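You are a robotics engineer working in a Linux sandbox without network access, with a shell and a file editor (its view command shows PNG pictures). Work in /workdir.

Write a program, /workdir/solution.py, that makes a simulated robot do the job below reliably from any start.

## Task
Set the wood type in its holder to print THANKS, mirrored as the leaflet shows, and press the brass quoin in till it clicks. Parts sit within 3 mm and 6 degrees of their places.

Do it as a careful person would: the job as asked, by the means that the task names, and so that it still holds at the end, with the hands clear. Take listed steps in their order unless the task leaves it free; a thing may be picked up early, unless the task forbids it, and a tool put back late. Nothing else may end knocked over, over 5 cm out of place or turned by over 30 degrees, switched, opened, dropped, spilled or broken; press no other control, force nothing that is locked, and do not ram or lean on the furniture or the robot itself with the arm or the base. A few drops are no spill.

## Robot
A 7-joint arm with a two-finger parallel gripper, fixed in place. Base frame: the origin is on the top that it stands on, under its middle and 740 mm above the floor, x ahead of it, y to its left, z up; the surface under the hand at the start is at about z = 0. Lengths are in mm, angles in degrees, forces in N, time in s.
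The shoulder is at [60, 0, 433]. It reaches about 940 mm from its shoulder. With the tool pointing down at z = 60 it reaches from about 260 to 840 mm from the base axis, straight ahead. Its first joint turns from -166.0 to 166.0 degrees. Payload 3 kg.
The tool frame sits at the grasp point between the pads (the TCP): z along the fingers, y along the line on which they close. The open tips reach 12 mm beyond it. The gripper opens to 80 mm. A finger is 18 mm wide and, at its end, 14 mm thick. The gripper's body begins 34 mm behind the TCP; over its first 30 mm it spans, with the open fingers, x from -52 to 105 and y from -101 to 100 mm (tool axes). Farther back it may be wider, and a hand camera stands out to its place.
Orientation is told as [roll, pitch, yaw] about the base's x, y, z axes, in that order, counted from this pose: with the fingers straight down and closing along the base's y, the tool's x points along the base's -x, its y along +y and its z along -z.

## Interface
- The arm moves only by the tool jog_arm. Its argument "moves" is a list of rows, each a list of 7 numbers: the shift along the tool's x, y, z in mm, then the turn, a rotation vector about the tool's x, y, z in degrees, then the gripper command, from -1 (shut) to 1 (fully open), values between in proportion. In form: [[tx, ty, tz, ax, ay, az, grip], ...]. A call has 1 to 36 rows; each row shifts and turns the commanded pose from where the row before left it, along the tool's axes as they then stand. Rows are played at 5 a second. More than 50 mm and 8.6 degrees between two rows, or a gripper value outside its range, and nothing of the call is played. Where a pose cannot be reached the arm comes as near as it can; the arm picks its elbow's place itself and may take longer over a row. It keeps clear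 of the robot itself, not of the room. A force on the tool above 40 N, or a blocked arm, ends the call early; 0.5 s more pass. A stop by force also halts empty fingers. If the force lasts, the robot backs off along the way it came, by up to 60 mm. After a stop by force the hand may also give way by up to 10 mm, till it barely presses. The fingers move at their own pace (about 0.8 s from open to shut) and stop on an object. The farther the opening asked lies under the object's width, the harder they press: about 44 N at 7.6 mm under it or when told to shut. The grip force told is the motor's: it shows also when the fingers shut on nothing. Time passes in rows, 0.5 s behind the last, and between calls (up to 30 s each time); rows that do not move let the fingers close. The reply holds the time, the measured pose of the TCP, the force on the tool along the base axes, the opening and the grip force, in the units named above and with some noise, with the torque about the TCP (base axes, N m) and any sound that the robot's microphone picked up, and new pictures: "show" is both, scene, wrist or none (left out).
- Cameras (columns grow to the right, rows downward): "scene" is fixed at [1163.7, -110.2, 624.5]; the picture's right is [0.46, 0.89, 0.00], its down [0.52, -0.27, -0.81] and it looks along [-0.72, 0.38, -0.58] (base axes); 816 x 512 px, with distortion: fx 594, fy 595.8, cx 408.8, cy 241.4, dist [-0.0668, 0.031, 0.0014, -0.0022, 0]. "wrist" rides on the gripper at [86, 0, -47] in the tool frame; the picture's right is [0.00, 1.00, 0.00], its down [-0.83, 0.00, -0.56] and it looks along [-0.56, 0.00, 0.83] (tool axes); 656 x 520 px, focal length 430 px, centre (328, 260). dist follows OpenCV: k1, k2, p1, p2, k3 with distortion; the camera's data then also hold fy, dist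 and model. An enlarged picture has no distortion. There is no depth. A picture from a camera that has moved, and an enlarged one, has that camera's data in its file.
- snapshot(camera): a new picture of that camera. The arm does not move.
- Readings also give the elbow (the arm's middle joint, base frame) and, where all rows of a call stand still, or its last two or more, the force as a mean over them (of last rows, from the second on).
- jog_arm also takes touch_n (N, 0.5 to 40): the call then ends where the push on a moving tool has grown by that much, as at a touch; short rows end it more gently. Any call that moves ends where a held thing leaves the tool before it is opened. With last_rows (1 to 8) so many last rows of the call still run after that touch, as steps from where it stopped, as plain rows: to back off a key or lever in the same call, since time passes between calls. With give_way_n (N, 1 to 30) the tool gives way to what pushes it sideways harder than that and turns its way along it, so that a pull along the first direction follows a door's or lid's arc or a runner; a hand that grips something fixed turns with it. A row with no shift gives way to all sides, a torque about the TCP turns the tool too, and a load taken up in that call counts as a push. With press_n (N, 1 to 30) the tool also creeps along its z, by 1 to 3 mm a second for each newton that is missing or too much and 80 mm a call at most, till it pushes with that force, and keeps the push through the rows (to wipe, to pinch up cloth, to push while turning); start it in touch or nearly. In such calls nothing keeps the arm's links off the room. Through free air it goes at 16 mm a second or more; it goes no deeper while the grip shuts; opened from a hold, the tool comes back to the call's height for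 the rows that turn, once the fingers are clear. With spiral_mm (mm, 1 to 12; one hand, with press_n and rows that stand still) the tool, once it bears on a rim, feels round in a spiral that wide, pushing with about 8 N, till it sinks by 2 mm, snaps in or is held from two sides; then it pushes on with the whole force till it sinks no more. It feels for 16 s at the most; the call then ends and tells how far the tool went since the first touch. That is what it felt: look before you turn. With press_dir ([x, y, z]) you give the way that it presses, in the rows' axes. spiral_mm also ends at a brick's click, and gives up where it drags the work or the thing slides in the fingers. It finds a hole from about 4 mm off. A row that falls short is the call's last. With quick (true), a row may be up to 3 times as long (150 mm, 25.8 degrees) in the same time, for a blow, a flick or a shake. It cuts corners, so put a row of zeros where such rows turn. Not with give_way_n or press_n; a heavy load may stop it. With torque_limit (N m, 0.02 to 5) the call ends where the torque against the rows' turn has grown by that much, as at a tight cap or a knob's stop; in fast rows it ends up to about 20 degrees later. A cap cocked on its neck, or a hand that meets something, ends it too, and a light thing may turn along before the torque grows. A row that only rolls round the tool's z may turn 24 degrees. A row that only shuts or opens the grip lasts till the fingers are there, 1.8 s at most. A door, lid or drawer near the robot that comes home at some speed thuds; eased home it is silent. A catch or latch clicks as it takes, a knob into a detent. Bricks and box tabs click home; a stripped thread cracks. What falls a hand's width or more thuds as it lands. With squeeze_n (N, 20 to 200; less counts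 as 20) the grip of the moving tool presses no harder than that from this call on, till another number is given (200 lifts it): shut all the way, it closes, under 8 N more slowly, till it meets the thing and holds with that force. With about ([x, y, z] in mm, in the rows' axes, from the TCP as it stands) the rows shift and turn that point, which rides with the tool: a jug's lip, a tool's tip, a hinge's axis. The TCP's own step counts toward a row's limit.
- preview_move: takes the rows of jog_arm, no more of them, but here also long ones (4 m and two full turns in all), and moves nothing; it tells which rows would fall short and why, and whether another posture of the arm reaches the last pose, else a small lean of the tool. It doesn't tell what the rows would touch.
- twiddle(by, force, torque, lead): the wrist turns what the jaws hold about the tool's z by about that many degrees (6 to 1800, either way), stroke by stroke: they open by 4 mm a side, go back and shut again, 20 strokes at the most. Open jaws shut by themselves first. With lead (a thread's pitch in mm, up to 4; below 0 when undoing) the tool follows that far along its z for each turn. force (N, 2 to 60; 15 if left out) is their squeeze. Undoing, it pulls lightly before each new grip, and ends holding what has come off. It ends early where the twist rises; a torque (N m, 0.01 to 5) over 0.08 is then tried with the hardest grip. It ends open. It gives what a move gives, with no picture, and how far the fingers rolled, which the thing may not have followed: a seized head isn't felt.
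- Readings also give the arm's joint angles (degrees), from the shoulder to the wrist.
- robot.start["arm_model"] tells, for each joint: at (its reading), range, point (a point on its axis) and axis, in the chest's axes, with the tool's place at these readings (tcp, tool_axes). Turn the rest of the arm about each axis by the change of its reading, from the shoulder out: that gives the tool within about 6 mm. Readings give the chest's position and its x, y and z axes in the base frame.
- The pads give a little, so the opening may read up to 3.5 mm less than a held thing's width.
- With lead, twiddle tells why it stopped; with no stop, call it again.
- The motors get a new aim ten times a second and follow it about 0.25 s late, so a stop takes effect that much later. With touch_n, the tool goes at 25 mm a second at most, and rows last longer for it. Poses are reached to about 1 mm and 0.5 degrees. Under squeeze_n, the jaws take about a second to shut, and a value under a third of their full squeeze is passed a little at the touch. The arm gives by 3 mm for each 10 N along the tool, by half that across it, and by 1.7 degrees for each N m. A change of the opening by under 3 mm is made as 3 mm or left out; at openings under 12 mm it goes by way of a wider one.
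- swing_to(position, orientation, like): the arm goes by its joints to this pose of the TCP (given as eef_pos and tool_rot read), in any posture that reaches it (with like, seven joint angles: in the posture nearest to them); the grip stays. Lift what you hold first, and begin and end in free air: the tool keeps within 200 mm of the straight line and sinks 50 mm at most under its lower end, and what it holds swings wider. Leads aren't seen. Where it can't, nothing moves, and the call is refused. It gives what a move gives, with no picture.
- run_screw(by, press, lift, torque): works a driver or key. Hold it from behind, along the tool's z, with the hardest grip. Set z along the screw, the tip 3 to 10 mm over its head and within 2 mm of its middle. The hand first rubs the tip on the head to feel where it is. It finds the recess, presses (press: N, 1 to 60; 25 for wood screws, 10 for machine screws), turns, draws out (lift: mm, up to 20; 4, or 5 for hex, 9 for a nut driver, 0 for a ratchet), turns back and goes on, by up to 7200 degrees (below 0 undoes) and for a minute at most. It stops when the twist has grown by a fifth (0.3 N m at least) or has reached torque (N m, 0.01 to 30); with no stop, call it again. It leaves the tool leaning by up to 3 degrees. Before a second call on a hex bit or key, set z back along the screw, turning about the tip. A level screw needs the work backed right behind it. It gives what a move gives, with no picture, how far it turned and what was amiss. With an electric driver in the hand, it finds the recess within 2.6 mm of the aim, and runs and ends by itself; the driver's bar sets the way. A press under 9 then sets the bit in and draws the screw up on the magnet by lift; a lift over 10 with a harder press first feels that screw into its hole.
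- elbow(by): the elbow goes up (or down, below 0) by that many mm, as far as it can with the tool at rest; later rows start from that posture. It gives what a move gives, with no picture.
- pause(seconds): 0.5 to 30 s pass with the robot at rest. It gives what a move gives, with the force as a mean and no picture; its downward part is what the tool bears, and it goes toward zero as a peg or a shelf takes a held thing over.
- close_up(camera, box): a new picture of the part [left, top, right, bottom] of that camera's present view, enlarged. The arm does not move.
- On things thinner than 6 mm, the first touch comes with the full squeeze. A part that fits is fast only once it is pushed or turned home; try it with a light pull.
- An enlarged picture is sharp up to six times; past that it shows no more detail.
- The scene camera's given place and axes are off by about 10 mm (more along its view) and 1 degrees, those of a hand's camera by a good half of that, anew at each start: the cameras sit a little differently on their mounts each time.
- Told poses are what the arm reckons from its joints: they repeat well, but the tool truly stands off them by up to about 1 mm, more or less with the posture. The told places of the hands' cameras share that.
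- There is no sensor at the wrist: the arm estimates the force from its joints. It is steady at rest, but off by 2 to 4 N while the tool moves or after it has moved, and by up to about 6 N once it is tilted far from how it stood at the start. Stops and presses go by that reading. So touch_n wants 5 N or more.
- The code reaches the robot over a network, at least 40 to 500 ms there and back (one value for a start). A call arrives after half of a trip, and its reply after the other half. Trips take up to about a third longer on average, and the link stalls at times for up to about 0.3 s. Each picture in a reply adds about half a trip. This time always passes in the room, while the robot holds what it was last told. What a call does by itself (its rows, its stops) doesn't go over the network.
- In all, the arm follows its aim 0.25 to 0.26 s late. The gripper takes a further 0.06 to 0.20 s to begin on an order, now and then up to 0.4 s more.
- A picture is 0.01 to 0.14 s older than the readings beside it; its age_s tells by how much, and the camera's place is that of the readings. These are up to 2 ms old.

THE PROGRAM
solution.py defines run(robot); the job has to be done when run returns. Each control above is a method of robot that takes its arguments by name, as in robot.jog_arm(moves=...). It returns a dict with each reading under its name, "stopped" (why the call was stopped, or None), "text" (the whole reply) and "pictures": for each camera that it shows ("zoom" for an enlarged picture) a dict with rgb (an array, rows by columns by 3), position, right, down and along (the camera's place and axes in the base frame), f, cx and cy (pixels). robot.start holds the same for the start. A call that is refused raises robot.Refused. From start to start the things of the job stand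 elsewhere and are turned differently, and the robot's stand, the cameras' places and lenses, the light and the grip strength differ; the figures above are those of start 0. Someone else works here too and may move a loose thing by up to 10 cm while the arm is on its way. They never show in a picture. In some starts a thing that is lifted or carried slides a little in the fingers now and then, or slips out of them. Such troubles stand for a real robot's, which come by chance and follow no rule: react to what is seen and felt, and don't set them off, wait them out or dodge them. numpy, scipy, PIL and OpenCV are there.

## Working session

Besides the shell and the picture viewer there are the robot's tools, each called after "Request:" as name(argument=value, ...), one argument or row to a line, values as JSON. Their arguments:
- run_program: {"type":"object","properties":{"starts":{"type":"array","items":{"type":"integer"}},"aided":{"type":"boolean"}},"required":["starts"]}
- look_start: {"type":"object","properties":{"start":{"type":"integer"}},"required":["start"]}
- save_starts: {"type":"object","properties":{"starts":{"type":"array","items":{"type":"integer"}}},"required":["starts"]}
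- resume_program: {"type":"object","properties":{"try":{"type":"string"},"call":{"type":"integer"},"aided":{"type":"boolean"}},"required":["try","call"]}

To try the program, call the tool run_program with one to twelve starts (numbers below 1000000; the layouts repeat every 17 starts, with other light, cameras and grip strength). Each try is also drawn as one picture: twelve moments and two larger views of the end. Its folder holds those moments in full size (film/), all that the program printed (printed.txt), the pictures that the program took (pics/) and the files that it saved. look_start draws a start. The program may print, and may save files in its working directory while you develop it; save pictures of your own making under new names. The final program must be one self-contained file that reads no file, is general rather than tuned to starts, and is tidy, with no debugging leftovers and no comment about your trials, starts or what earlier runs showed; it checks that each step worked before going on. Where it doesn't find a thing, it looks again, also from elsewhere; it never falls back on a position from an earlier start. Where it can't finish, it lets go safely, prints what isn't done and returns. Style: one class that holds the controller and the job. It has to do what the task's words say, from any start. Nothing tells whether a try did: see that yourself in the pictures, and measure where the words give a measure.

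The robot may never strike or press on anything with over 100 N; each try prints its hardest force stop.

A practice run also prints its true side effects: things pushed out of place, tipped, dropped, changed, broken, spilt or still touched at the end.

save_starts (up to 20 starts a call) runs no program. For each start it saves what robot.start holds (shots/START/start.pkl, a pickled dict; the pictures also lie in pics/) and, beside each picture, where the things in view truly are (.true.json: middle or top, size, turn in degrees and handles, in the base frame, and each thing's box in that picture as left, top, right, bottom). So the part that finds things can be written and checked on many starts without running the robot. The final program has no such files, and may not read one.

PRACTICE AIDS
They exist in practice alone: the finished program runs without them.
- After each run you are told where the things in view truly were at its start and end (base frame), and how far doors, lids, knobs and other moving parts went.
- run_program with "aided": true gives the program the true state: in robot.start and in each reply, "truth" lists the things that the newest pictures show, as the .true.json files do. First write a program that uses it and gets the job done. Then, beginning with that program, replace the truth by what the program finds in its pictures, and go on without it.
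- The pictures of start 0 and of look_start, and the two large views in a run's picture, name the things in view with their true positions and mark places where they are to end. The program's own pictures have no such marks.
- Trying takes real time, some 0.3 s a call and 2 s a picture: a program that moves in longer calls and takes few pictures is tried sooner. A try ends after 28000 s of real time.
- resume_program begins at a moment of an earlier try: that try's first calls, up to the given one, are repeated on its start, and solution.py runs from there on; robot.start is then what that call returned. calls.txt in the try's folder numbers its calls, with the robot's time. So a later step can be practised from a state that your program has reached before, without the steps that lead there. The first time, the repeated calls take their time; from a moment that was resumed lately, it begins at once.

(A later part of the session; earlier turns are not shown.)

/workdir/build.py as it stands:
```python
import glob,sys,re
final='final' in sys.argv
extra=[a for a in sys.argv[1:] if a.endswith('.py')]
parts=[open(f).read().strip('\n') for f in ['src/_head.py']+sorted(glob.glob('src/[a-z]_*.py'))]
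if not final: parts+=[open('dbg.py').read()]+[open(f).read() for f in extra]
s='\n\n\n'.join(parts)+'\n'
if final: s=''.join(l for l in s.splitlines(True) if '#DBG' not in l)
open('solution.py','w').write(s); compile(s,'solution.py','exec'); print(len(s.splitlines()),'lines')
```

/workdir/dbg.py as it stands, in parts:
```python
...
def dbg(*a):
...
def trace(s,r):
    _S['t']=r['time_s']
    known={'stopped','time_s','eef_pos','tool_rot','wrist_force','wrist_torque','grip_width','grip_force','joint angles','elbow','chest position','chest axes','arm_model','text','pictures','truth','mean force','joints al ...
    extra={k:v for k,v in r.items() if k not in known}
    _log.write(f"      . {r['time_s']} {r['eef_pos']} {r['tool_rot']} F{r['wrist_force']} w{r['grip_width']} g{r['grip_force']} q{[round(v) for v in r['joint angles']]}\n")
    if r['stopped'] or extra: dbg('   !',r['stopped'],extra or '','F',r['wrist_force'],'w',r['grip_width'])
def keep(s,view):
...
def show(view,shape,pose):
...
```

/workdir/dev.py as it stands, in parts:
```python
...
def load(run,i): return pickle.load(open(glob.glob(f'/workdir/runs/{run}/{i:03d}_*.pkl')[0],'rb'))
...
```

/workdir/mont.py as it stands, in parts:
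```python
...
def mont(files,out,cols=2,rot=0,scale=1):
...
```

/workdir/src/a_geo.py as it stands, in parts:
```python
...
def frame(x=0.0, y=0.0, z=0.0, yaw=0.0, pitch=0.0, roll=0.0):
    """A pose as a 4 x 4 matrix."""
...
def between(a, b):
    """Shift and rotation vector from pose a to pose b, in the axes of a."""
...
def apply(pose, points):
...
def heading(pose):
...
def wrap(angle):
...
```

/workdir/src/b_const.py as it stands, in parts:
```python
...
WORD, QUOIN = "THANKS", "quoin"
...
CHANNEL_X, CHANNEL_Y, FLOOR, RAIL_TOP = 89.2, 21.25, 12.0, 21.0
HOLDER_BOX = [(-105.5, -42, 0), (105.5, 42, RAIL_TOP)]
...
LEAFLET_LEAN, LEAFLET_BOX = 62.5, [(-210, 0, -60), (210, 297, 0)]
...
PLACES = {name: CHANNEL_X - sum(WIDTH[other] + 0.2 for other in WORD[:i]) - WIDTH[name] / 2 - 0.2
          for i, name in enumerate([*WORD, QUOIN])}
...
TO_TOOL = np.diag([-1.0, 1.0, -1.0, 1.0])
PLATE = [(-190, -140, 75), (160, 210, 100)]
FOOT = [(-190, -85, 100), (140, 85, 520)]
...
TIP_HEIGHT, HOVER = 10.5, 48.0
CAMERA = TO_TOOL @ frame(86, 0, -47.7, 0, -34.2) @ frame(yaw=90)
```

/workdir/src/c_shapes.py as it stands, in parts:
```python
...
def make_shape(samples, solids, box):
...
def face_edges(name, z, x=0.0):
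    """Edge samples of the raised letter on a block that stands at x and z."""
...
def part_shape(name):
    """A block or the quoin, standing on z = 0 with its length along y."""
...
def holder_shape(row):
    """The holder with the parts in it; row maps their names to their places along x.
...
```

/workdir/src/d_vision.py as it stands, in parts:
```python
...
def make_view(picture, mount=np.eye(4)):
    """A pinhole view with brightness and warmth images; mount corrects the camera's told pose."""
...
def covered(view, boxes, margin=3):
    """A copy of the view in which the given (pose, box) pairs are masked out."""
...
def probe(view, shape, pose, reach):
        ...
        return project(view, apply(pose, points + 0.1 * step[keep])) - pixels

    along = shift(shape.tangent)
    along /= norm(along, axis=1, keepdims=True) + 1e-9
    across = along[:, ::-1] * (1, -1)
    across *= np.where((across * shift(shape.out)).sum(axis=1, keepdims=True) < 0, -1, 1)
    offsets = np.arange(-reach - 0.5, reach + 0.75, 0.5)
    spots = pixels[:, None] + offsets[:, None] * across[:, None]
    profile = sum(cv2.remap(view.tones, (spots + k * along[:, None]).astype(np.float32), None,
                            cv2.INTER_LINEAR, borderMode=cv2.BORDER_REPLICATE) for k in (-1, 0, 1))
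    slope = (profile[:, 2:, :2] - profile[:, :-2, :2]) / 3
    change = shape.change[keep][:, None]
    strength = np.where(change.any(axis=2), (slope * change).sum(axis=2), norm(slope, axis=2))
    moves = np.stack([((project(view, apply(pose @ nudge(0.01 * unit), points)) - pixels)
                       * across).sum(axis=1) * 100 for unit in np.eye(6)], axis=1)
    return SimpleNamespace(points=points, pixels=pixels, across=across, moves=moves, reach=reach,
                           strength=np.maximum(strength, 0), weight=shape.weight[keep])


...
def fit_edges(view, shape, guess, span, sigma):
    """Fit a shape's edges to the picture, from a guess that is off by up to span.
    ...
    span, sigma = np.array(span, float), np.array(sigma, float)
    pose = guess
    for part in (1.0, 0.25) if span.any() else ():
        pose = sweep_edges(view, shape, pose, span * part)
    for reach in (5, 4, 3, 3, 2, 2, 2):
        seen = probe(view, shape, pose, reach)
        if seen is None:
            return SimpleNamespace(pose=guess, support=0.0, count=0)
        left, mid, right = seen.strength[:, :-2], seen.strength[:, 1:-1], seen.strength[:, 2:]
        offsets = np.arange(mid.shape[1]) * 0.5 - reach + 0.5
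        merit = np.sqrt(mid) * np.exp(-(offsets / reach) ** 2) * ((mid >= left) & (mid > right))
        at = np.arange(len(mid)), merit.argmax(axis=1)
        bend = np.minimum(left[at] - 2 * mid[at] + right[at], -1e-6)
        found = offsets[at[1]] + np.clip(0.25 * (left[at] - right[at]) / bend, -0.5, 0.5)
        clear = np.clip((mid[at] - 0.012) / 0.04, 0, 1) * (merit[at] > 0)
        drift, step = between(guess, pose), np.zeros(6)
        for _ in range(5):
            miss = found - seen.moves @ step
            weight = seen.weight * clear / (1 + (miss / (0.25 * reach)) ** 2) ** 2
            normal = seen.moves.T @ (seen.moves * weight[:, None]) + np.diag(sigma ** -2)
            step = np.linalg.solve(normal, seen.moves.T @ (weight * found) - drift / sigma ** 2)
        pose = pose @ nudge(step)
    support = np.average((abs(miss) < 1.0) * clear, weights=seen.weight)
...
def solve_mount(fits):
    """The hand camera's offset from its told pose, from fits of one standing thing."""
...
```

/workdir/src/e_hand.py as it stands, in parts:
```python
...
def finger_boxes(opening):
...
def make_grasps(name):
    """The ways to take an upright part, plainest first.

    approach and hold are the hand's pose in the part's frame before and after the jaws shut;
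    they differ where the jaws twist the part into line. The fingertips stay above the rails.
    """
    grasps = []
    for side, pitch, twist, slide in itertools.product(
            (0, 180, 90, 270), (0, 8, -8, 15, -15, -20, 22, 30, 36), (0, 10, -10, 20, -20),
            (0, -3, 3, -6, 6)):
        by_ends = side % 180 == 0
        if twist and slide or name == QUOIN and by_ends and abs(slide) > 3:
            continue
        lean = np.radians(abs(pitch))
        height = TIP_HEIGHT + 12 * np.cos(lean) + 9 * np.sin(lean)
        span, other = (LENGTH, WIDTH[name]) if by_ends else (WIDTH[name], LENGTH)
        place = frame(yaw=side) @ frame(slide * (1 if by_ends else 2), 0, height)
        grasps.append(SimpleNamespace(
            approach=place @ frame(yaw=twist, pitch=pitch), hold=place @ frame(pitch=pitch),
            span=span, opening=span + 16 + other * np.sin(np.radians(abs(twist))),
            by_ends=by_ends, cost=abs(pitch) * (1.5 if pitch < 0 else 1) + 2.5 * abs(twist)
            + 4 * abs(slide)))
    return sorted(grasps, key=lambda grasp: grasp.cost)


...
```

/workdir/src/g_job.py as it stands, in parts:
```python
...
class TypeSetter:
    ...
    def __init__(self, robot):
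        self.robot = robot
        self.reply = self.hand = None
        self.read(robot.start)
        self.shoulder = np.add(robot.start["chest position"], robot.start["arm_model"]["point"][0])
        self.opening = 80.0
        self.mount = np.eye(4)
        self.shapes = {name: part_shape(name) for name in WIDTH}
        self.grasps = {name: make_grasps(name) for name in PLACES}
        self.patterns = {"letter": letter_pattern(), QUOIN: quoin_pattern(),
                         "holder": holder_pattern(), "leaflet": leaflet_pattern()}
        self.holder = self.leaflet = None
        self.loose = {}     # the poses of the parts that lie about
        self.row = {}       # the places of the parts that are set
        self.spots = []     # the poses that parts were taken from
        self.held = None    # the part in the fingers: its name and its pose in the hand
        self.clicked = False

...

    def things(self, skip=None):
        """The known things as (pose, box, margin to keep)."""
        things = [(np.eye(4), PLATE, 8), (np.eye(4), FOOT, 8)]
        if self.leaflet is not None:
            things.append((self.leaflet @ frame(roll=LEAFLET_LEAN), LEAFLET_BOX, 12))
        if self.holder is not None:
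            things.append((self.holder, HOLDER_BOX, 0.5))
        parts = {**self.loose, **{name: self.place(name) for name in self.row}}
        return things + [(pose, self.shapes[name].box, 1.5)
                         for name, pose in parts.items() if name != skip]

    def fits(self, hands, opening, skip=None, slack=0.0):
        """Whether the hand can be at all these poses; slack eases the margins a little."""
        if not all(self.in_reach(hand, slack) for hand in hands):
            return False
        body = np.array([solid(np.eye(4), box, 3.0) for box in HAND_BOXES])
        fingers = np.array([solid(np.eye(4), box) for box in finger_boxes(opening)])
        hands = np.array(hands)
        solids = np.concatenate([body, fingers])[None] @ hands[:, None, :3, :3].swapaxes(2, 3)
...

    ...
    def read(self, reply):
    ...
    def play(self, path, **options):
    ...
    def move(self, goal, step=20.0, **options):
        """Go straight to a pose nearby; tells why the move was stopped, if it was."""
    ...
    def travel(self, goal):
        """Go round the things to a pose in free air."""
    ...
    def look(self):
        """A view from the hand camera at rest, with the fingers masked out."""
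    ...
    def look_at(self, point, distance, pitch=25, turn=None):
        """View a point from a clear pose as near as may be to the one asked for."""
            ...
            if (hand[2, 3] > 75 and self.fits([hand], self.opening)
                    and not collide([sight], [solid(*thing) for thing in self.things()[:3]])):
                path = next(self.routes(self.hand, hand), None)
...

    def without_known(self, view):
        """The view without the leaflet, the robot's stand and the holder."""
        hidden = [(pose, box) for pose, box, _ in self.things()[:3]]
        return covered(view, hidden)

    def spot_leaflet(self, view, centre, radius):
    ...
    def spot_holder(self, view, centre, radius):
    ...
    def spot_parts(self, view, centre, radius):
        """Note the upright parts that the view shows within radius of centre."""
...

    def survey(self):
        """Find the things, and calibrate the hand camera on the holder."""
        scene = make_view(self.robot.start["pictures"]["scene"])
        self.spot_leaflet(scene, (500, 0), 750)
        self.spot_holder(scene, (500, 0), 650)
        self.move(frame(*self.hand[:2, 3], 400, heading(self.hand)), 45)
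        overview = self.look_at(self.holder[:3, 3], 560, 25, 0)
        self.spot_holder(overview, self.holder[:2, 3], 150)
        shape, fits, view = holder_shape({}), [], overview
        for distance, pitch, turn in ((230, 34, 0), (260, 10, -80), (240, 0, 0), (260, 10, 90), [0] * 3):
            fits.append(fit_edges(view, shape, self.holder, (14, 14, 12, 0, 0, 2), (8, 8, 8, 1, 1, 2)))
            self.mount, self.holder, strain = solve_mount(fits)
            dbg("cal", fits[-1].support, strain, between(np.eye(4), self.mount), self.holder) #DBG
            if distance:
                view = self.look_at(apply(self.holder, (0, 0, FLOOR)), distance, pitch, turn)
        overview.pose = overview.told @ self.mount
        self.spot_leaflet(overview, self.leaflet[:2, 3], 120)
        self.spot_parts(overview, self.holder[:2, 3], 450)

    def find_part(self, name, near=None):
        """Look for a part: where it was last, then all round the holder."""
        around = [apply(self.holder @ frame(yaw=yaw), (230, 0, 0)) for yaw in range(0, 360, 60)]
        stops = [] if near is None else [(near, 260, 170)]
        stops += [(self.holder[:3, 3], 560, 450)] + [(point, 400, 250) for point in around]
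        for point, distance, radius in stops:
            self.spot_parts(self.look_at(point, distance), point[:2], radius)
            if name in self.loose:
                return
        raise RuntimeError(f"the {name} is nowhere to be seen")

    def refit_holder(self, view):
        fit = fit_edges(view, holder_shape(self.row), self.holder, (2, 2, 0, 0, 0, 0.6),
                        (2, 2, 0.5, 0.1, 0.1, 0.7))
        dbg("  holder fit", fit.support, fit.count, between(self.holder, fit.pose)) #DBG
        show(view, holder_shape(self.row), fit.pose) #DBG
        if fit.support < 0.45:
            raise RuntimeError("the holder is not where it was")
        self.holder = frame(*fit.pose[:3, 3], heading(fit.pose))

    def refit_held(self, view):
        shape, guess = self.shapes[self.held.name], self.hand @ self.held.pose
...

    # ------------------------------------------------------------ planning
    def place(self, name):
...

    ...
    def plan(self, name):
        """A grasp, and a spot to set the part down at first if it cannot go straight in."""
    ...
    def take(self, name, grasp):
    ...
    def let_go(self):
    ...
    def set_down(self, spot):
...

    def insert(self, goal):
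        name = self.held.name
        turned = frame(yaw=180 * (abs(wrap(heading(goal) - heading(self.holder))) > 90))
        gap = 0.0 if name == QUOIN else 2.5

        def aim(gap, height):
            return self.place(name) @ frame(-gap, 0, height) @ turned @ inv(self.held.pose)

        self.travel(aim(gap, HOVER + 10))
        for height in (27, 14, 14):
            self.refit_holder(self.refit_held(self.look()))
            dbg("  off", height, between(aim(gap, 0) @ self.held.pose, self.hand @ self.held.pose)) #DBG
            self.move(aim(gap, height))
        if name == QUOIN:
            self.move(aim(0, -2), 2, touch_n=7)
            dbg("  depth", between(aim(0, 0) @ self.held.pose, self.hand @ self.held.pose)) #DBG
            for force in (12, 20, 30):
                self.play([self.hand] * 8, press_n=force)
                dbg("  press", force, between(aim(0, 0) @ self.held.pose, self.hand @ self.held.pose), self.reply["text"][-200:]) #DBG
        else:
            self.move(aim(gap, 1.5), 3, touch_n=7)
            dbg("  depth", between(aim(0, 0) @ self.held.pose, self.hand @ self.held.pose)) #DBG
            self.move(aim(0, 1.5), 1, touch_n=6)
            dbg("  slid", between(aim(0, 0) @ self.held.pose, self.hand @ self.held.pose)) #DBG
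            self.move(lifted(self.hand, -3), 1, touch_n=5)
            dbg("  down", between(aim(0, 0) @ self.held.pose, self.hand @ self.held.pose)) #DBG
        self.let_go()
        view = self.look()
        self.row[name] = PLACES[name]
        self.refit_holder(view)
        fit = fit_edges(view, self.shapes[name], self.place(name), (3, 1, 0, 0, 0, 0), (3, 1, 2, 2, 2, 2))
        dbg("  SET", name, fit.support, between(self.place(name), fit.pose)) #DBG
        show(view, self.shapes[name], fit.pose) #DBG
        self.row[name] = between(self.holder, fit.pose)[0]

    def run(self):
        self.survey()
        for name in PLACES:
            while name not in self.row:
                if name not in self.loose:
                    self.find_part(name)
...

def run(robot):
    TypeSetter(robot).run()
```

View /workdir/runs/006_start2/film.png

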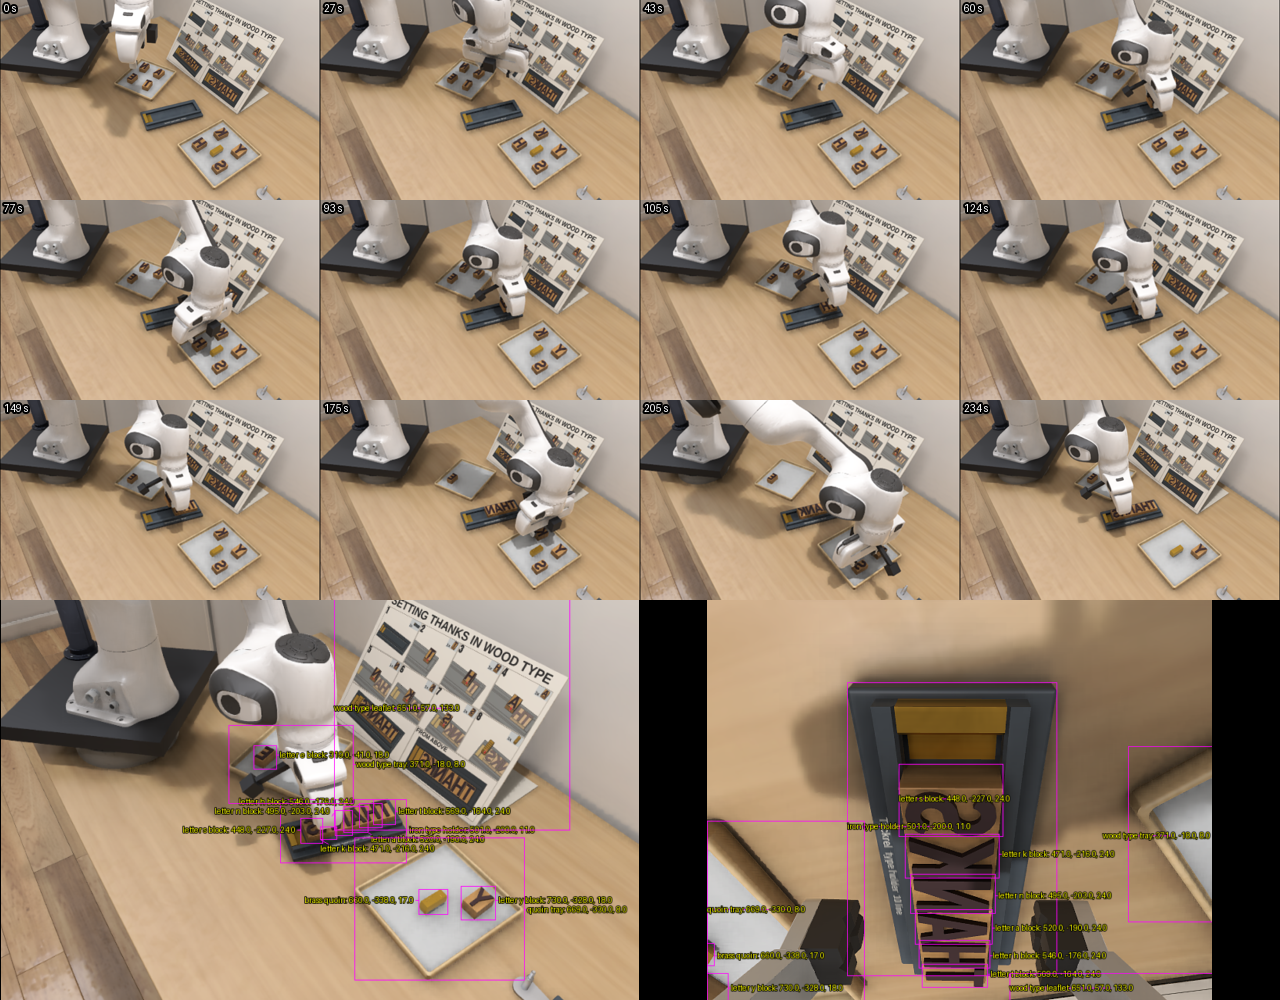

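```bash
cd /workdir; python3 - <<'E'
from mont import mont
mont([f'runs/006_start2/o{n:03d}.jpg' for n in (7,9,10,14)],'/tmp/a.png',2,scale=0.7)
E
grep -A14 'p9   off' runs/006_start2/log.txt | cut -c1-150; grep -A12 'p24   off' runs/006_start2/log.txt | cut -c1-150; ls runs/006_start2/pics | head -20
```

```text
62s p9   off 14 [-0.5 0.1 15.3 -0.1 -1.2 0.0]
      . 63.8 [567.6, -164.4, 46.5] [-0.1, -1.1, 27.5] F[-0.6, 0.2, 0.9] w41.3 g27.4 q[-31, 44, 10, 123, -25, 14, -28]
      . 65.7 [569.2, -163.4, 34.2] [-0.4, -0.9, 27.5] F[-0.5, 1.6, 3.7] w41.3 g27.3 q[-30, 46, 8, 122, -26, 13, -27]
66s p9   depth [-1.8 0.3 2.1 -0.2 -0.1 -0.0]
      . 66.9 [569.7, -163.5, 33.9] [-0.1, -0.2, 27.5] F[-4.0, 1.4, 5.4] w41.3 g27.3 q[-30, 46, 8, 121, -25, 14, -27]
67s p9   slid [-1.6 0.1 1.9 0.1 0.6 0.0]
      . 68.0 [569.7, -163.5, 33.9] [0.0, -0.1, 27.5] F[-2.0, 1.9, 2.6] w41.3 g26.9 q[-30, 46, 9, 121, -25, 14, -27]
68s p9    ! stopped in row 3: the force on the tool changed by as much as was asked; the commanded pose now lies on the row's line, as far along as th
68s p9   down [-1.7 0.2 1.9 0.2 0.7 0.0]
      . 69.7 [570.7, -163.4, 33.7] [-0.1, -0.5, 27.5] F[-0.1, 1.7, 1.3] w52.1 g0.1 q[-30, 46, 9, 121, -25, 14, -27]
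      . 70.9 [571.1, -163.2, 53.0] [-0.1, -0.5, 27.5] F[0.8, 0.7, 0.1] w52.1 g0.0 q[-31, 43, 10, 123, -25, 16, -28]
      . 72.1 [570.8, -162.8, 91.2] [-0.1, -0.5, 27.5] F[0.8, 1.1, 0.9] w52.1 g0.0 q[-33, 37, 12, 126, -23, 19, -29]
      . 73.2 [570.9, -162.8, 91.1] [-0.1, -0.5, 27.5] F[0.9, 1.0, 0.6] w52.1 g0.0 q[-33, 37, 12, 126, -23, 19, -29]
73s p10   holder fit 0.93 264 [0.9 0.1 0.0 0.0 0.0 -0.0]
73s p10   SET T 0.79 [-1.5 -0.1 2.6 0.5 -0.0 0.2]
155s p24   off 14 [-0.2 0.6 14.2 0.1 -0.4 0.3]
      . 156.5 [495.4, -202.8, 46.9] [0.4, -0.4, 27.3] F[-2.1, 0.0, 0.9] w40.9 g32.9 q[-37, 40, 7, 132, -26, 9, -33]
      . 158.0 [495.3, -202.6, 40.2] [0.4, -0.3, 27.3] F[-1.5, -0.2, 0.5] w40.9 g32.2 q[-36, 41, 6, 132, -26, 8, -32]
158s p24    ! stopped in row 4: the force on the tool changed by as much as was asked; the commanded pose now lies on the row's line, as far along as 
158s p24   depth [-3.0 -0.0 7.7 0.2 0.2 -0.2]
      . 159.4 [495.1, -202.4, 38.9] [-0.1, -0.3, 27.3] F[-3.1, -1.0, 0.5] w40.9 g32.3 q[-35, 41, 5, 132, -27, 7, -32]
159s p24    ! stopped in row 4: the force on the tool changed by as much as was asked; the commanded pose now lies on the row's line, as far along as 
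159s p24   slid [-3.1 0.1 6.4 -0.3 0.2 -0.2]
      . 160.8 [495.2, -202.4, 37.0] [-0.1, -0.3, 27.3] F[-4.2, -0.3, 1.7] w40.9 g32.4 q[-35, 42, 5, 132, -27, 7, -32]
161s p24   down [-3.0 0.0 4.5 -0.3 0.2 -0.2]
      . 163.7 [495.0, -202.5, 36.9] [-0.1, -0.4, 27.3] F[-0.1, -0.1, 0.4] w52.1 g0.0 q[-35, 42, 5, 132, -27, 7, -32]
      . 164.9 [496.5, -201.7, 56.6] [-0.1, -0.4, 27.3] F[-0.2, -0.4, 0.5] w52.1 g0.1 q[-36, 38, 7, 134, -26, 9, -32]
      . 166.1 [495.7, -201.6, 94.2] [-0.1, -0.4, 27.3] F[-1.3, 0.2, 0.3] w52.1 g0.1 q[-40, 32, 10, 136, -24, 13, -34]
000_scene.json
000_scene.png
000_wrist.json
000_wrist.png
007_wrist.json
007_wrist.png
013_wrist.json
013_wrist.png
019_wrist.json
019_wrist.png
025_wrist.json
025_wrist.png
031_wrist.json
031_wrist.png
037_wrist.json
037_wrist.png
047_wrist.json
047_wrist.png
051_wrist.json
051_wrist.png
```

View /tmp/a.png

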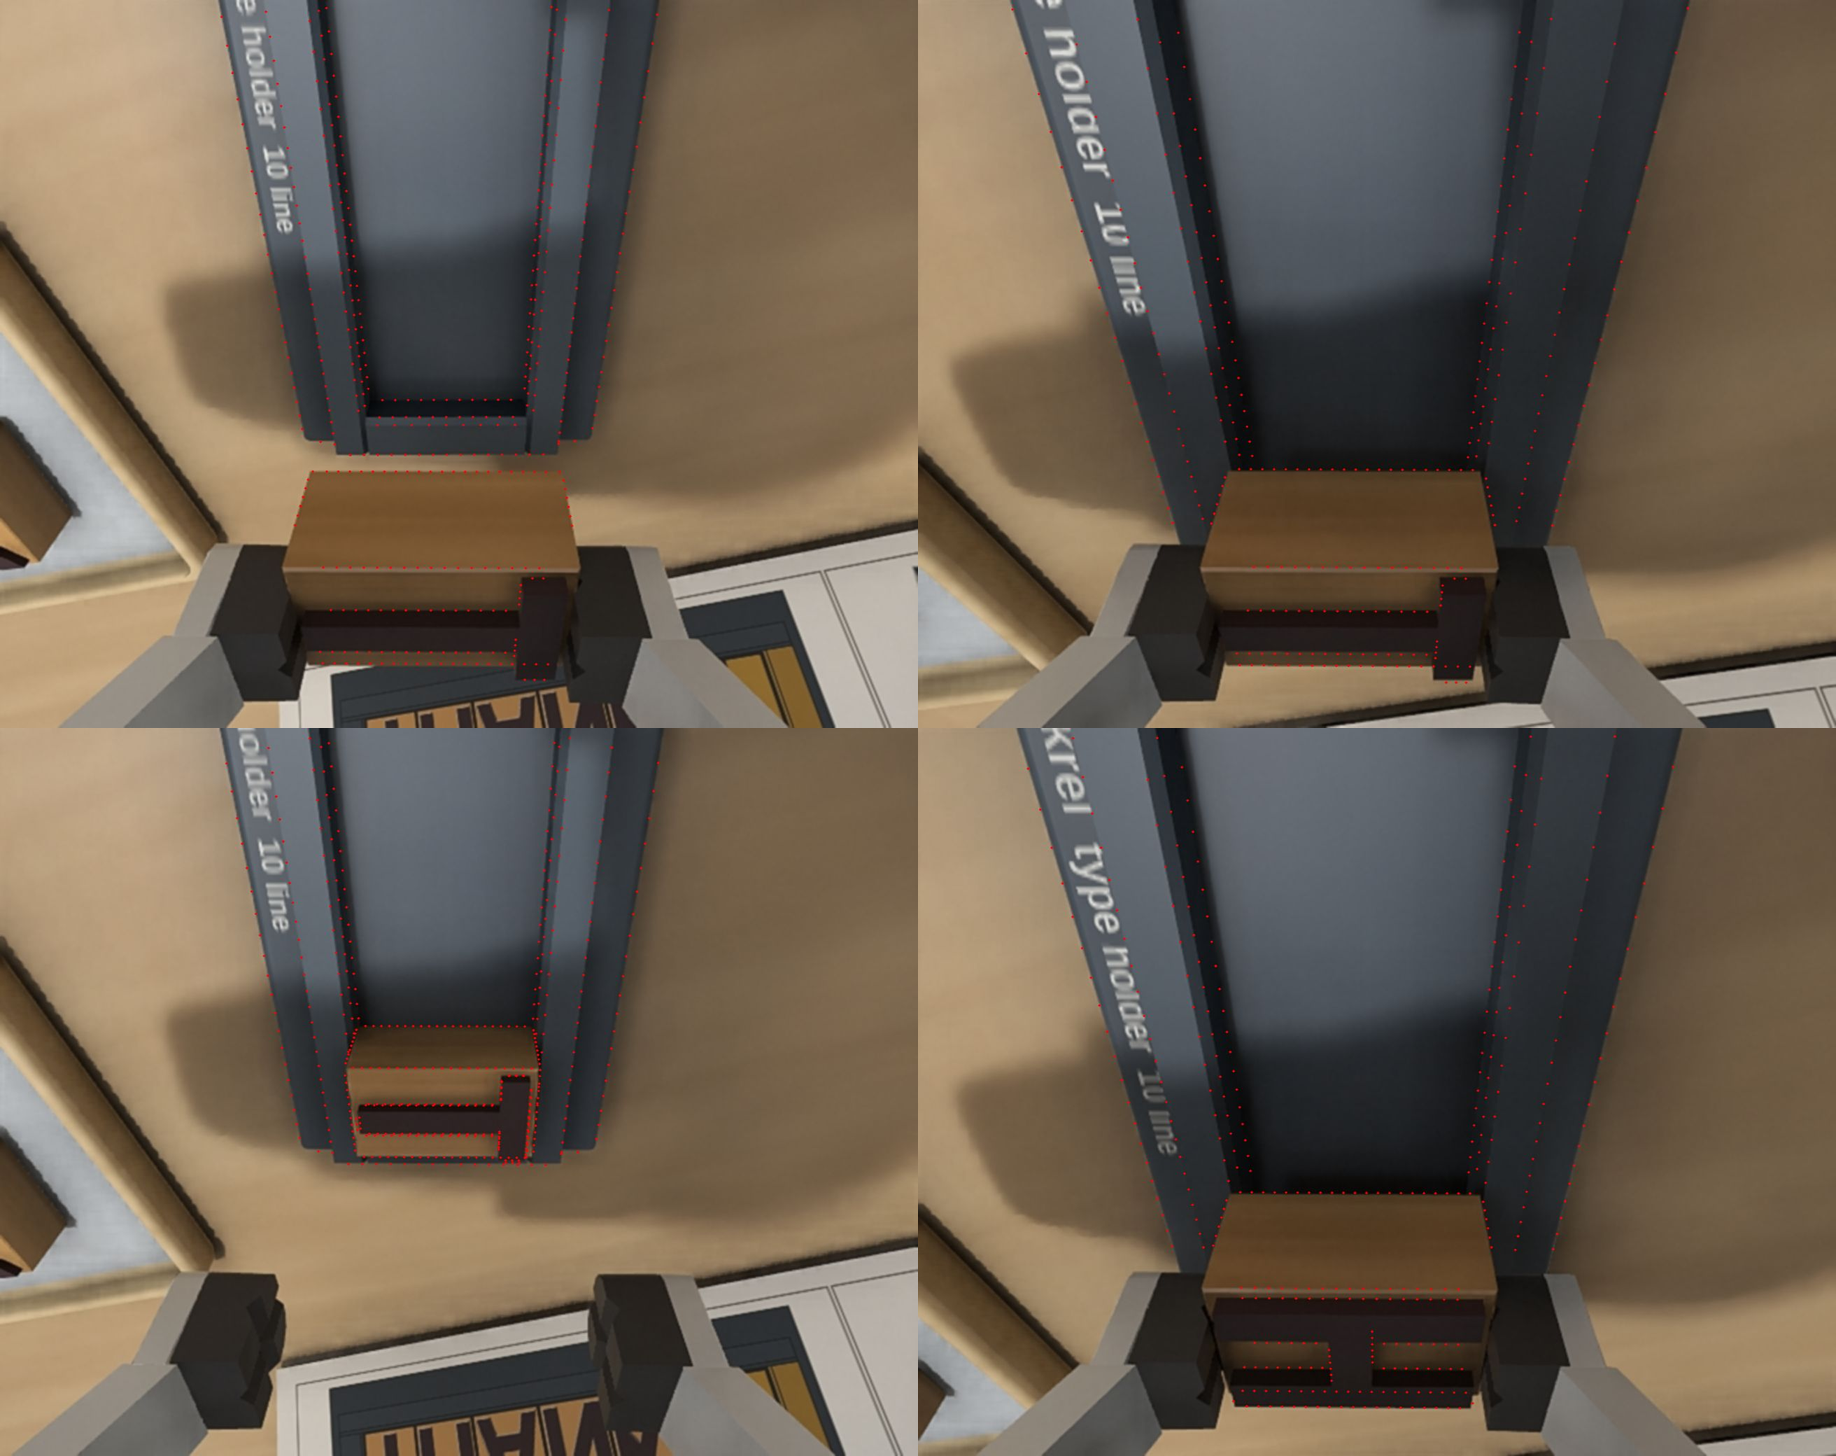

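```bash
cd /workdir; cat >> dev.py <<'E'
def rv(run,n):
    """the n-th look of a run: view, state"""
    d=f'/workdir/runs/{run}'; st=pickle.load(open(f'{d}/v{n:03d}.pkl','rb'))
    for f in sorted(glob.glob(f'{d}/pics/*_wrist.json')):
        j=json.load(open(f))
        if norm(np.array(j['position'])-st['told'][:3,3])<0.01: break
    else: raise KeyError(n)
    j['rgb']=cv2.imread(f[:-5]+'.png')[...,::-1]; j.setdefault('f',429.5)
    v=make_view(j,st['mount']); st['hand']=v.told@inv(CAMERA)
    return covered(v,[(st['hand'],b) for b in finger_boxes(st['width'])],6),SimpleNamespace(**st)
E
cat runs/006_start2/pics/007_wrist.json; echo
python3 - <<'E'
p='/workdir/src/d_vision.py'; s=open(p).read()
s=s.replace('''    profile = sum(cv2.remap(view.tones, (spots + k * along[:, None]).astype(np.float32), None,
                            cv2.INTER_LINEAR, borderMode=cv2.BORDER_REPLICATE) for k in (-1, 0, 1))
    slope = (profile[:, 2:, :2] - profile[:, :-2, :2]) / 3
    change = shape.change[keep][:, None]
    strength = np.where(change.any(axis=2), (slope * change).sum(axis=2), norm(slope, axis=2))
''','''
    def slopes(image):
        profile = np.mean([cv2.remap(image, np.float32(spots + k * along[:, None]), None,
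                                     cv2.INTER_LINEAR, borderMode=cv2.BORDER_REPLICATE)
                           for k in (-1, 0, 1)], axis=0)
        return profile[:, 2:] - profile[:, :-2]

    slope, change = slopes(view.tones)[..., :2], shape.change[keep][:, None]
    strength = np.where(change.any(axis=2), (slope * change).sum(axis=2), norm(slope, axis=2))
''')
s=s.replace('''                           strength=np.maximum(strength, 0), weight=shape.weight[keep])''','''                           strength=np.maximum(strength, 0), weight=shape.weight[keep],
                           steepness=norm(slopes(view.rgb), axis=2))''')
s=s.replace('''        left, mid, right = seen.strength[:, :-2], seen.strength[:, 1:-1], seen.strength[:, 2:]
        offsets = np.arange(mid.shape[1]) * 0.5 - reach + 0.5
        merit = np.sqrt(mid) * np.exp(-(offsets / reach) ** 2) * ((mid >= left) & (mid > right))
''','''        left, mid, right = seen.steepness[:, :-2], seen.steepness[:, 1:-1], seen.steepness[:, 2:]
        offsets, strength = np.arange(mid.shape[1]) * 0.5 - reach + 0.5, seen.strength[:, 1:-1]
        merit = np.sqrt(strength) * np.exp(-(offsets / reach) ** 2) * (mid >= left) * (mid > right)
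''')
s=s.replace("clear = np.clip((mid[at] - 0.012)","clear = np.clip((strength[at] - 0.012)")
open(p,'w').write(s)
E
cat > t_held.py <<'E'
from dev import *
run='006_start2'
fits=[];T=frame(499.6,-202,0,27.5);HS=holder_shape({});mount=np.eye(4)
for n in range(1,6):
    v,st=rv(run,n); v.pose=v.told@mount; fits.append(fit_edges(v,HS,T,(14,14,12,0,0,2),(8,8,8,1,1,2))); mount,T,strain=solve_mount(fits)
    print(n,fits[-1].support.round(2),between(np.eye(4),mount).round(2),T[:2,3].round(2),heading(T).round(2),strain.round(2))
for n0,name in zip(range(6,36,5),'THANKS'):
    S=part_shape(name)
    v,st=rv(run,n0); v.pose=v.told@mount; v1,s1=rv(run,n0+1)
    g=fit_edges(v,S,st.hand@frame(0,0,-70.5),(3,3,0,0,0,4),(5,5,8,.1,.1,8)); print(name,'hover',g.pose[2,3].round(1),g.support.round(2),end=' | ')
    for n in range(n0+1,n0+4):
        v,st=rv(run,n); v.pose=v.told@mount; guess=st.hand@frame(0,0,-22.5)
        f=fit_edges(v,S,guess,(3,1,3,0,5,0),(3,.7,3,.5,5,.7)); f=fit_edges(v,S,f.pose,(0,)*6,(3,.7,3,.5,5,.7)); print(between(guess,f.pose).round(1),f.support.round(2),end=' ')
    print()
E
python3 t_held.py; python3 t_part.py | cut -c1-130
```

```text
{"position": [420.4, -173.5, 552.8], "right": [0.4315, 0.9021, -0.0032], "down": [0.8906, -0.4255, 0.1607], "along": [0.1436, -0.0723, -0.987], "f": 429.5, "cx": 328.0, "cy": 260.0, "age_s": 0.041}
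1 0.79 [-0.    0.06 -0.36 -0.26 -0.35 -0.06] [ 498.28 -203.69] 27.54 0.06
2 0.96 [ 0.1  -4.64 -2.82  0.03 -0.28 -0.12] [ 491.55 -199.73] 27.61 0.51
3 0.92 [ 4.05  3.15 -2.84  0.08 -0.27 -0.25] [ 499.93 -199.32] 27.75 0.97
4 0.92 [ 4.23  3.06 -3.03  0.05 -0.27 -0.06] [ 500.26 -199.22] 27.57 1.08
5 0.92 [ 4.31  3.01 -3.06  0.03 -0.3  -0.15] [ 500.25 -199.25] 27.65 1.09
T hover 6.2 0.95 | [-1.6  0.   0.7  0.   1.1  0.1] 0.76 [-1.8  0.   0.8  0.   1.2  0.1] 0.67 [-1.8  0.   0.8  0.   1.1  0. ] 0.74 
H hover 5.9 0.86 | [-0.8  0.1 -0.1  0.2  0.4  0. ] 0.72 [-0.9  0.1 -0.   0.2  0.5 -0. ] 0.77 [-0.9  0.1 -0.   0.2  0.5 -0. ] 0.82 
A hover 6.1 0.93 | [-0.7  0.   0.6 -0.1  1.   0.3] 0.59 [-0.9  0.1  0.7 -0.1  1.1  0.3] 0.67 [-0.9  0.1  0.7 -0.2  1.1  0.2] 0.71 
N hover 5.9 0.86 | [-0.9 -0.   0.7 -0.2  0.4  0.1] 0.53 [-0.9  0.   0.8 -0.1  0.3  0.1] 0.54 [-1.   0.   1.1 -0.2 -0.3  0. ] 0.68 
K hover 6.0 0.85 | [-0.6  0.1  1.3  0.   1.1 -0.2] 0.66 [-0.7  0.1  1.4  0.   1.1 -0.2] 0.64 [-0.6  0.1  1.4  0.1  1.  -0.2] 0.64 
S hover 6.4 0.96 | [-1.2  0.1 -0.4  0.   0.8 -0.3] 0.64 [-1.4  0.1 -0.4  0.1  0.9 -0.3] 0.66 [-1.3  0.1 -0.4  0.1  0.9 -0.2] 0.67 
7 H 0.88 [377. 138.] 56.0 | [377.03 138.14   6.57] 56.26 1.0 164 [-0.1 -0.   0.2 -0.   0.2  0. ] 0.25
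9 H 0.9 [377. 138.] 56.0 | [377.42 138.11   6.35] 56.25 0.95 226 [ 0.1  0.1  0.1  0.1 -0.1  0. ] 0.23
11 K 0.87 [445.  83.] -130.0 | [444.37  82.91   6.66] -130.91 0.98 156 [ 0.4 -0.4  0.1 -1.2 -1.   0. ] 0.22
13 K 0.88 [445.  83.] -130.0 | [444.95  82.84   6.51] -130.7 0.95 217 [-0.1 -0.2  0.5 -0.   0.  -0.1] 0.24
15 S 0.88 [322.  60.] -128.0 | [321.55  59.95   6.62] -129.15 1.0 142 [-0.  -0.2  0.2 -0.6  0.1  0. ] 0.22
17 S 0.87 [322.  60.] -128.0 | [321.77  59.78   6.76] -128.66 0.96 202 [-0.1 -0.1  0.2 -0.1  0.2 -0. ] 0.22
19 quoin 0.95 [373.  82.] 54.0 | [373.66  81.58   6.5 ] 53.29 0.66 112 [ 0.9  0.9  0.7  3.  -3.   0.6] 0.13
21 quoin 0.97 [374.  81.] -128.0 | [374.    81.64   6.75] -125.81 0.99 108 [-0.3 -1.1  1.5 -1.   0.1 -0.2] 0.15
23 Y 0.88 [398.  15.] -122.0 | [397.85  15.41   6.02] -122.7 0.98 137 [-0.1  0.4 -0.4  1.2  0.3 -0.1] 0.19
25 Y 0.89 [398.  15.] -122.0 | [398.21  15.06   6.13] -122.79 0.95 200 [-0.  -0.1  0.  -0.2  0.1 -0. ] 0.24
27 quoin 0.88 [372.  83.] 56.0 | [373.96  81.67   6.64] 54.27 0.63 129 [-0.5  0.6  0.5  0.5  2.5 -0.3] 0.13
29 quoin 0.77 [371.  77.] 72.0 | [373.31  81.22   6.95] 54.87 0.97 94 [-0.1 -0.   0.2 -0.  -0.3 -0.4] 0.13
7 T 0.92 [387. -70.] -18.0 | [386.68 -70.71   6.36] -16.94 0.99 126 [ 0.7 -0.2  0.  -0.7 -1.9  0. ] 0.25
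9 T 0.83 [386. -70.] -16.0 | [386.88 -70.81   6.13] -16.81 0.97 186 [-0.  -0.   0.  -0.   0.1 -0. ] 0.21
11 A 0.93 [420.   8.] -28.0 | [419.94   7.5    6.1 ] -28.1 0.92 152 [ 0.4 -0.9  0.2 -2.8 -1.3  0.1] 0.23
13 A 0.81 [420.   9.] -28.0 | [420.09   7.16   6.07] -27.93 0.95 215 [ 0.  -0.  -0.1  0.   0.1 -0. ] 0.22
15 N 0.87 [352.  38.] 160.0 | [352.1   37.77   6.18] 161.94 0.91 172 [-0.2  0.5  0.   1.5  0.5  0.1] 0.24
17 N 0.7 [352.  39.] 160.0 | [352.49  37.29   5.87] 162.07 0.88 234 [-0.   0.  -0.1 -0.  -0.   0. ] 0.27
19 E 0.88 [318. -40.] -24.0 | [319.09 -40.54   6.18] -24.99 0.96 148 [ 0.7 -0.5  0.  -1.4 -1.8 -0. ] 0.22
21 E 0.8 [318. -40.] -26.0 | [319.31 -41.01   6.06] -24.91 0.91 208 [-0.  -0.  -0.1  0.   0.3  0. ] 0.28
```

```bash
cd /workdir; python3 - <<'E'
p='/workdir/src/g_job.py'; s=open(p).read()
a=s.index("    def refit_holder"); b=s.index("    # ------------------------------------------------------------ planning")
s=s[:a]+'''    def fit_holder(self, view, span, sigma):
        """Measure the holder near where it is thought to be; tells whether it is there."""
        shape = holder_shape(self.row)
        fit = fit_edges(view, shape, self.holder, span, sigma)
        dbg("  holder fit", fit.support, fit.count, between(self.holder, fit.pose)) #DBG
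        show(view, shape, fit.pose) #DBG
        if fit.support > 0.5:
            self.holder = frame(*fit.pose[:3, 3], heading(fit.pose))
        return fit.support > 0.5

    def fit_held(self, view):
        """Measure how the part sits in the fingers; gives the view without it."""
        shape, guess = self.shapes[self.held.name], self.hand @ self.held.pose
        fit = fit_edges(view, shape, guess, (3, 0, 3, 0, 5, 0), (3, 0.7, 3, 0.1, 5, 0.1))
        if abs(between(guess, fit.pose)[4]) < 2.5:
            fit = fit_edges(view, shape, guess, (3, 0, 3, 0, 0, 0), (3, 0.7, 3, 0.01, 0.01, 0.01))
        dbg("  held fit", fit.support, fit.count, between(guess, fit.pose)) #DBG
        show(view, shape, fit.pose) #DBG
        if fit.support < 0.4:
            raise RuntimeError(f"the {self.held.name} does not sit right in the fingers")
        self.held.pose = inv(self.hand) @ fit.pose
        return covered(view, [(fit.pose, shape.box)], 6)

    def inspect(self):
        """Look down on the holder: measure it, and note which parts stand in their places."""
        view = self.look_at(apply(self.holder, (0, 0, FLOOR)), 230, 34)
        if not self.fit_holder(view, (4, 4, 0, 0, 0, 1.5), (4, 4, 0.7, 0.1, 0.1, 1.5)):
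            raise RuntimeError("the holder is not where it was")
        self.row = {}
        for name in PLACES:
            place = self.place(name)
            shape = make_shape(face_edges(name, 0.0), [], None) if name != QUOIN else self.shapes[name]
            fit = fit_edges(view, shape, place, (5, 0, 0, 0, 0, 0), (4, 1, 4, 1, 1, 2))
            off = between(place, fit.pose)
            dbg("  row", name, fit.support, off) #DBG
            if fit.support < 0.65:
                break
            show(view, shape, fit.pose) #DBG
            self.row[name] = PLACES[name] + off[0]
            self.loose.pop(name, None)

'''+s[b:]
a=s.index("    def insert"); b=s.index("def run(robot)")
s=s[:a]+'''    def insert(self, goal):
        name = self.held.name
        turned = frame(yaw=180 * (abs(wrap(heading(goal) - heading(self.holder))) > 90))
        gap = 1.0 if name == QUOIN else 3.5

        def aim(gap, height):
            return self.place(name) @ frame(-gap, 0, height) @ turned @ inv(self.held.pose)

        def offset():
            return between(self.place(name), self.hand @ self.held.pose @ turned)

        self.travel(aim(gap, HOVER + 10))
        for _ in range(4):
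            view = self.fit_held(self.look())
            if not self.fit_holder(view, (0, 2, 0, 0, 0, 0.6), (0.7, 2, 0.5, 0.1, 0.1, 0.7)):
                raise RuntimeError("the holder is not where it was")
            _, y, z, _, _, yaw = offset()
            dbg("  off", offset()) #DBG
            if z < 20 and abs(y) < 0.6 and abs(yaw) < 0.5:
                break
            if z > 30:
                self.move(aim(gap, 30))
            self.move(aim(gap, 13), 5, touch_n=8)
        if name == QUOIN:
            self.move(aim(0, -2), 2, touch_n=7)
            dbg("  depth", offset()) #DBG
            for force in (8, 12, 16, 20, 25, 30):
                self.play([self.hand] * 8, press_n=force)
                dbg("  press", force, offset(), self.reply["text"][-300:]) #DBG
        else:
            for force in (8, 16):
                self.move(aim(gap, -2), 3, touch_n=force)
                dbg("  depth", offset()) #DBG
                if offset()[2] < 2.0:
                    break
            self.move(aim(-0.8, offset()[2] + 0.3), 1, touch_n=6)
            dbg("  slid", offset()) #DBG
        self.let_go()
        self.row[name] = PLACES[name]
        self.inspect()

    def run(self):
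        self.survey()
        self.inspect()
        for name in PLACES:
            while name not in self.row:
                if name not in self.loose:
                    self.find_part(name)
                grasp, goal, stopover = self.plan(name)
                self.take(name, grasp)
                if stopover:
                    self.set_down(goal)
                else:
                    self.insert(goal)
                if name == QUOIN: return #DBG


'''+s[b:]
s=s.replace('''make_view(self.robot.start["pictures"]["scene"])''','''make_view(self.robot.snapshot(camera="scene")["pictures"]["scene"])''')
s=s.replace('''        parts = {**self.loose, **{name: self.place(name) for name in self.row}}
        return things + [(pose, self.shapes[name].box, 1.5)
                         for name, pose in parts.items() if name != skip]''','''        parts = {**self.loose, **{name: self.place(name) for name in self.row}}
        return things + [(pose, self.shapes[name].box, 1.0 if name in self.row else 2.5)
                         for name, pose in parts.items() if name != skip]''')
s=s.replace('''{pose @ TO_TOOL''','''{pose @ TO_TOOL''')
open(p,'w').write(s)
p='/workdir/src/e_hand.py'; s=open(p).read()
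s=s.replace("(0, -3, 3, -6, 6)):","(0, -3.5, 3.5, -6, 6)):").replace("abs(slide) > 3:","abs(slide) > 4:")
open(p,'w').write(s)
p='/workdir/dbg.py'; s=open(p).read()
s=s.replace("extra={k:v for k,v in r.items() if k not in known}","extra={k:v for k,v in r.items() if k not in known and not k.startswith('stopped')}").replace("dbg('   !',r['stopped'],","dbg('   !',(r['stopped'] or '').replace('the force on the tool changed by as much as was asked','touch').replace(\"; the commanded pose now lies on the row's line, as far along as the tool got\",''),")
open(p,'w').write(s)
E
sed -i 's/^        self.opening = 80.0/        self.opening = 80.0/' src/g_job.py; python3 build.py
```

```text
1016 lines
```

Request:
resume_program(
  try="006_start2",
  call=194,
)

```text
start 2: the program crashed; ended at 247 s after 2 calls; force stops 0; side effects: none; picture: runs/007_start2/film.png
truly, at the start (base frame, mm): iron type holder middle [501.0, -200.0, 11.0], turned 28.0 degrees; letter t block middle [387.0, -71.0, 18.0], turned -17.0 degrees; letter h block middle [606.0, -322.0, 18.0], turned -46.0 degrees; letter a block middle [420.0, 7.0, 18.0], turned -28.0 degrees; letter n block middle [352.0, 38.0, 18.0], turned -18.0 degrees; letter k block middle [674.0, -268.0, 18.0], turned -53.0 degrees; letter s block middle [670.0, -393.0, 18.0], turned -51.0 degrees; brass quoin middle [660.0, -338.0, 17.0], turned -48.0 degrees; letter e block middle [319.0, -41.0, 18.0], turned -25.0 degrees; wood type tray middle [371.0, -18.0, 8.0], turned -22.0 degrees; quoin tray middle [669.0, -330.0, 8.0], turned -48.0 degrees; letter y block middle [730.0, -328.0, 18.0], turned -45.0 degrees
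truly, at the end (base frame, mm): iron type holder middle [501.0, -200.0, 11.0], turned 28.0 degrees; letter t block middle [569.0, -164.0, 24.0], turned 28.0 degrees; letter h block middle [546.0, -176.0, 24.0], turned 28.0 degrees; letter a block middle [520.0, -190.0, 24.0], turned 28.0 degrees; letter n block middle [495.0, -203.0, 24.0], turned 28.0 degrees; letter k block middle [471.0, -216.0, 24.0], turned 28.0 degrees; letter s block middle [448.0, -227.0, 24.0], turned -152.0 degrees; brass quoin middle [660.0, -338.0, 17.0], turned -48.0 degrees; letter e block middle [319.0, -41.0, 18.0], turned -25.0 degrees
Traceback (most recent call last):
  File "solution.py", line 988, in run
    TypeSetter(robot).run()
    ~~~~~~~~~~~~~~~~~~~~~^^
  File "solution.py", line 972, in run
    self.survey()
    ~~~~~~~~~~~^^
  File "solution.py", line 787, in survey
    overview = self.look_at(self.holder[:3, 3], 560, 25, 0)
                            ~~~~~~~~~~~^^^^^^^
TypeError: 'NoneType' object is not subscriptable
```

```bash
cd /workdir; python3 - <<'E'
p='/workdir/src/g_job.py'; s=open(p).read()
a=s.index("    def things"); b=s.index("    def fits")
s=s[:a]+'''    def tall_things(self):
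        """The robot's stand and the leaflet as (pose, box, margin to keep)."""
        things = [(np.eye(4), PLATE, 8), (np.eye(4), FOOT, 8)]
        if self.leaflet is not None:
            things.append((self.leaflet @ frame(roll=LEAFLET_LEAN), LEAFLET_BOX, 12))
        return things

    def things(self, skip):
        things = self.tall_things()
        if self.holder is not None:
            things.append((self.holder, HOLDER_BOX, 0.5))
            things += [(self.place(name), self.shapes[name].box, 1.0)
                       for name in self.row if name != skip]
        return things + [(pose, self.shapes[name].box, 2.5)
                         for name, pose in self.loose.items() if name != skip]

'''+s[b:]
s=s.replace("self.things()[:3]])):","self.tall_things()])):")
s=s.replace('''        """The view without the leaflet, the robot's stand and the holder."""
        hidden = [(pose, box) for pose, box, _ in self.things()[:3]]
        return covered(view, hidden)
''','''        return covered(view, [(pose, box) for pose, box, _ in self.tall_things()])
''')
a=s.index("    def survey"); b=s.index("    def find_part")
s=s[:a]+'''    def survey(self):
        """Find the things from above, and calibrate the hand camera on the holder."""
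        self.move(frame(*self.hand[:2, 3], 400, heading(self.hand)), 45)
        self.holder = None
        view = make_view(self.robot.snapshot(camera="scene")["pictures"]["scene"])
        centre = (500, 0)
        for azimuth in (30, -30, 0, 70, -70, None):
            self.spot_leaflet(view, centre, 750)
            self.spot_holder(view, centre, 650)
            if azimuth is None or self.holder is not None and self.leaflet is not None:
                break
            centre = self.shoulder * (1, 1, 0) + apply(frame(yaw=azimuth), (520, 0, 0))
            view = self.look_at(centre, 600, 20, 0)
        if self.holder is None:
            raise RuntimeError("the holder is nowhere to be seen")
        overview = self.look_at(self.holder[:3, 3], 560, 25, 0)
        if not self.spot_holder(overview, self.holder[:2, 3], 150):
            raise RuntimeError("the holder is not where it was")
        self.calibrate(overview)
        overview.pose = overview.told @ self.mount
        if self.leaflet is not None:
            self.spot_leaflet(overview, self.leaflet[:2, 3], 120)
        self.spot_parts(overview, self.holder[:2, 3], 450)

    def calibrate(self, view):
        """Find how the camera sits on the hand, from views of the holder from several sides."""
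        shape, fits = holder_shape({}), []
        for stop in (None, (230, 34, 0), (260, 10, -80), (240, 0, 0), (260, 10, 90)):
            if stop:
                view = self.look_at(apply(self.holder, (0, 0, FLOOR)), *stop)
            fits.append(fit_edges(view, shape, self.holder, (14, 14, 12, 0, 0, 2),
                                  (8, 8, 8, 1, 1, 2)))
            if fits[-1].support < 0.45:
                raise RuntimeError("the holder is not where it was")
            mount, holder, strain = solve_mount(fits)
            dbg("cal", fits[-1].support, strain, between(np.eye(4), mount), holder) #DBG
            if strain > 3.5:
                raise RuntimeError("the views of the holder do not agree")
            self.mount, self.holder = mount, holder

'''+s[b:]
open(p,'w').write(s)
E
python3 build.py
```

```text
1040 lines
```

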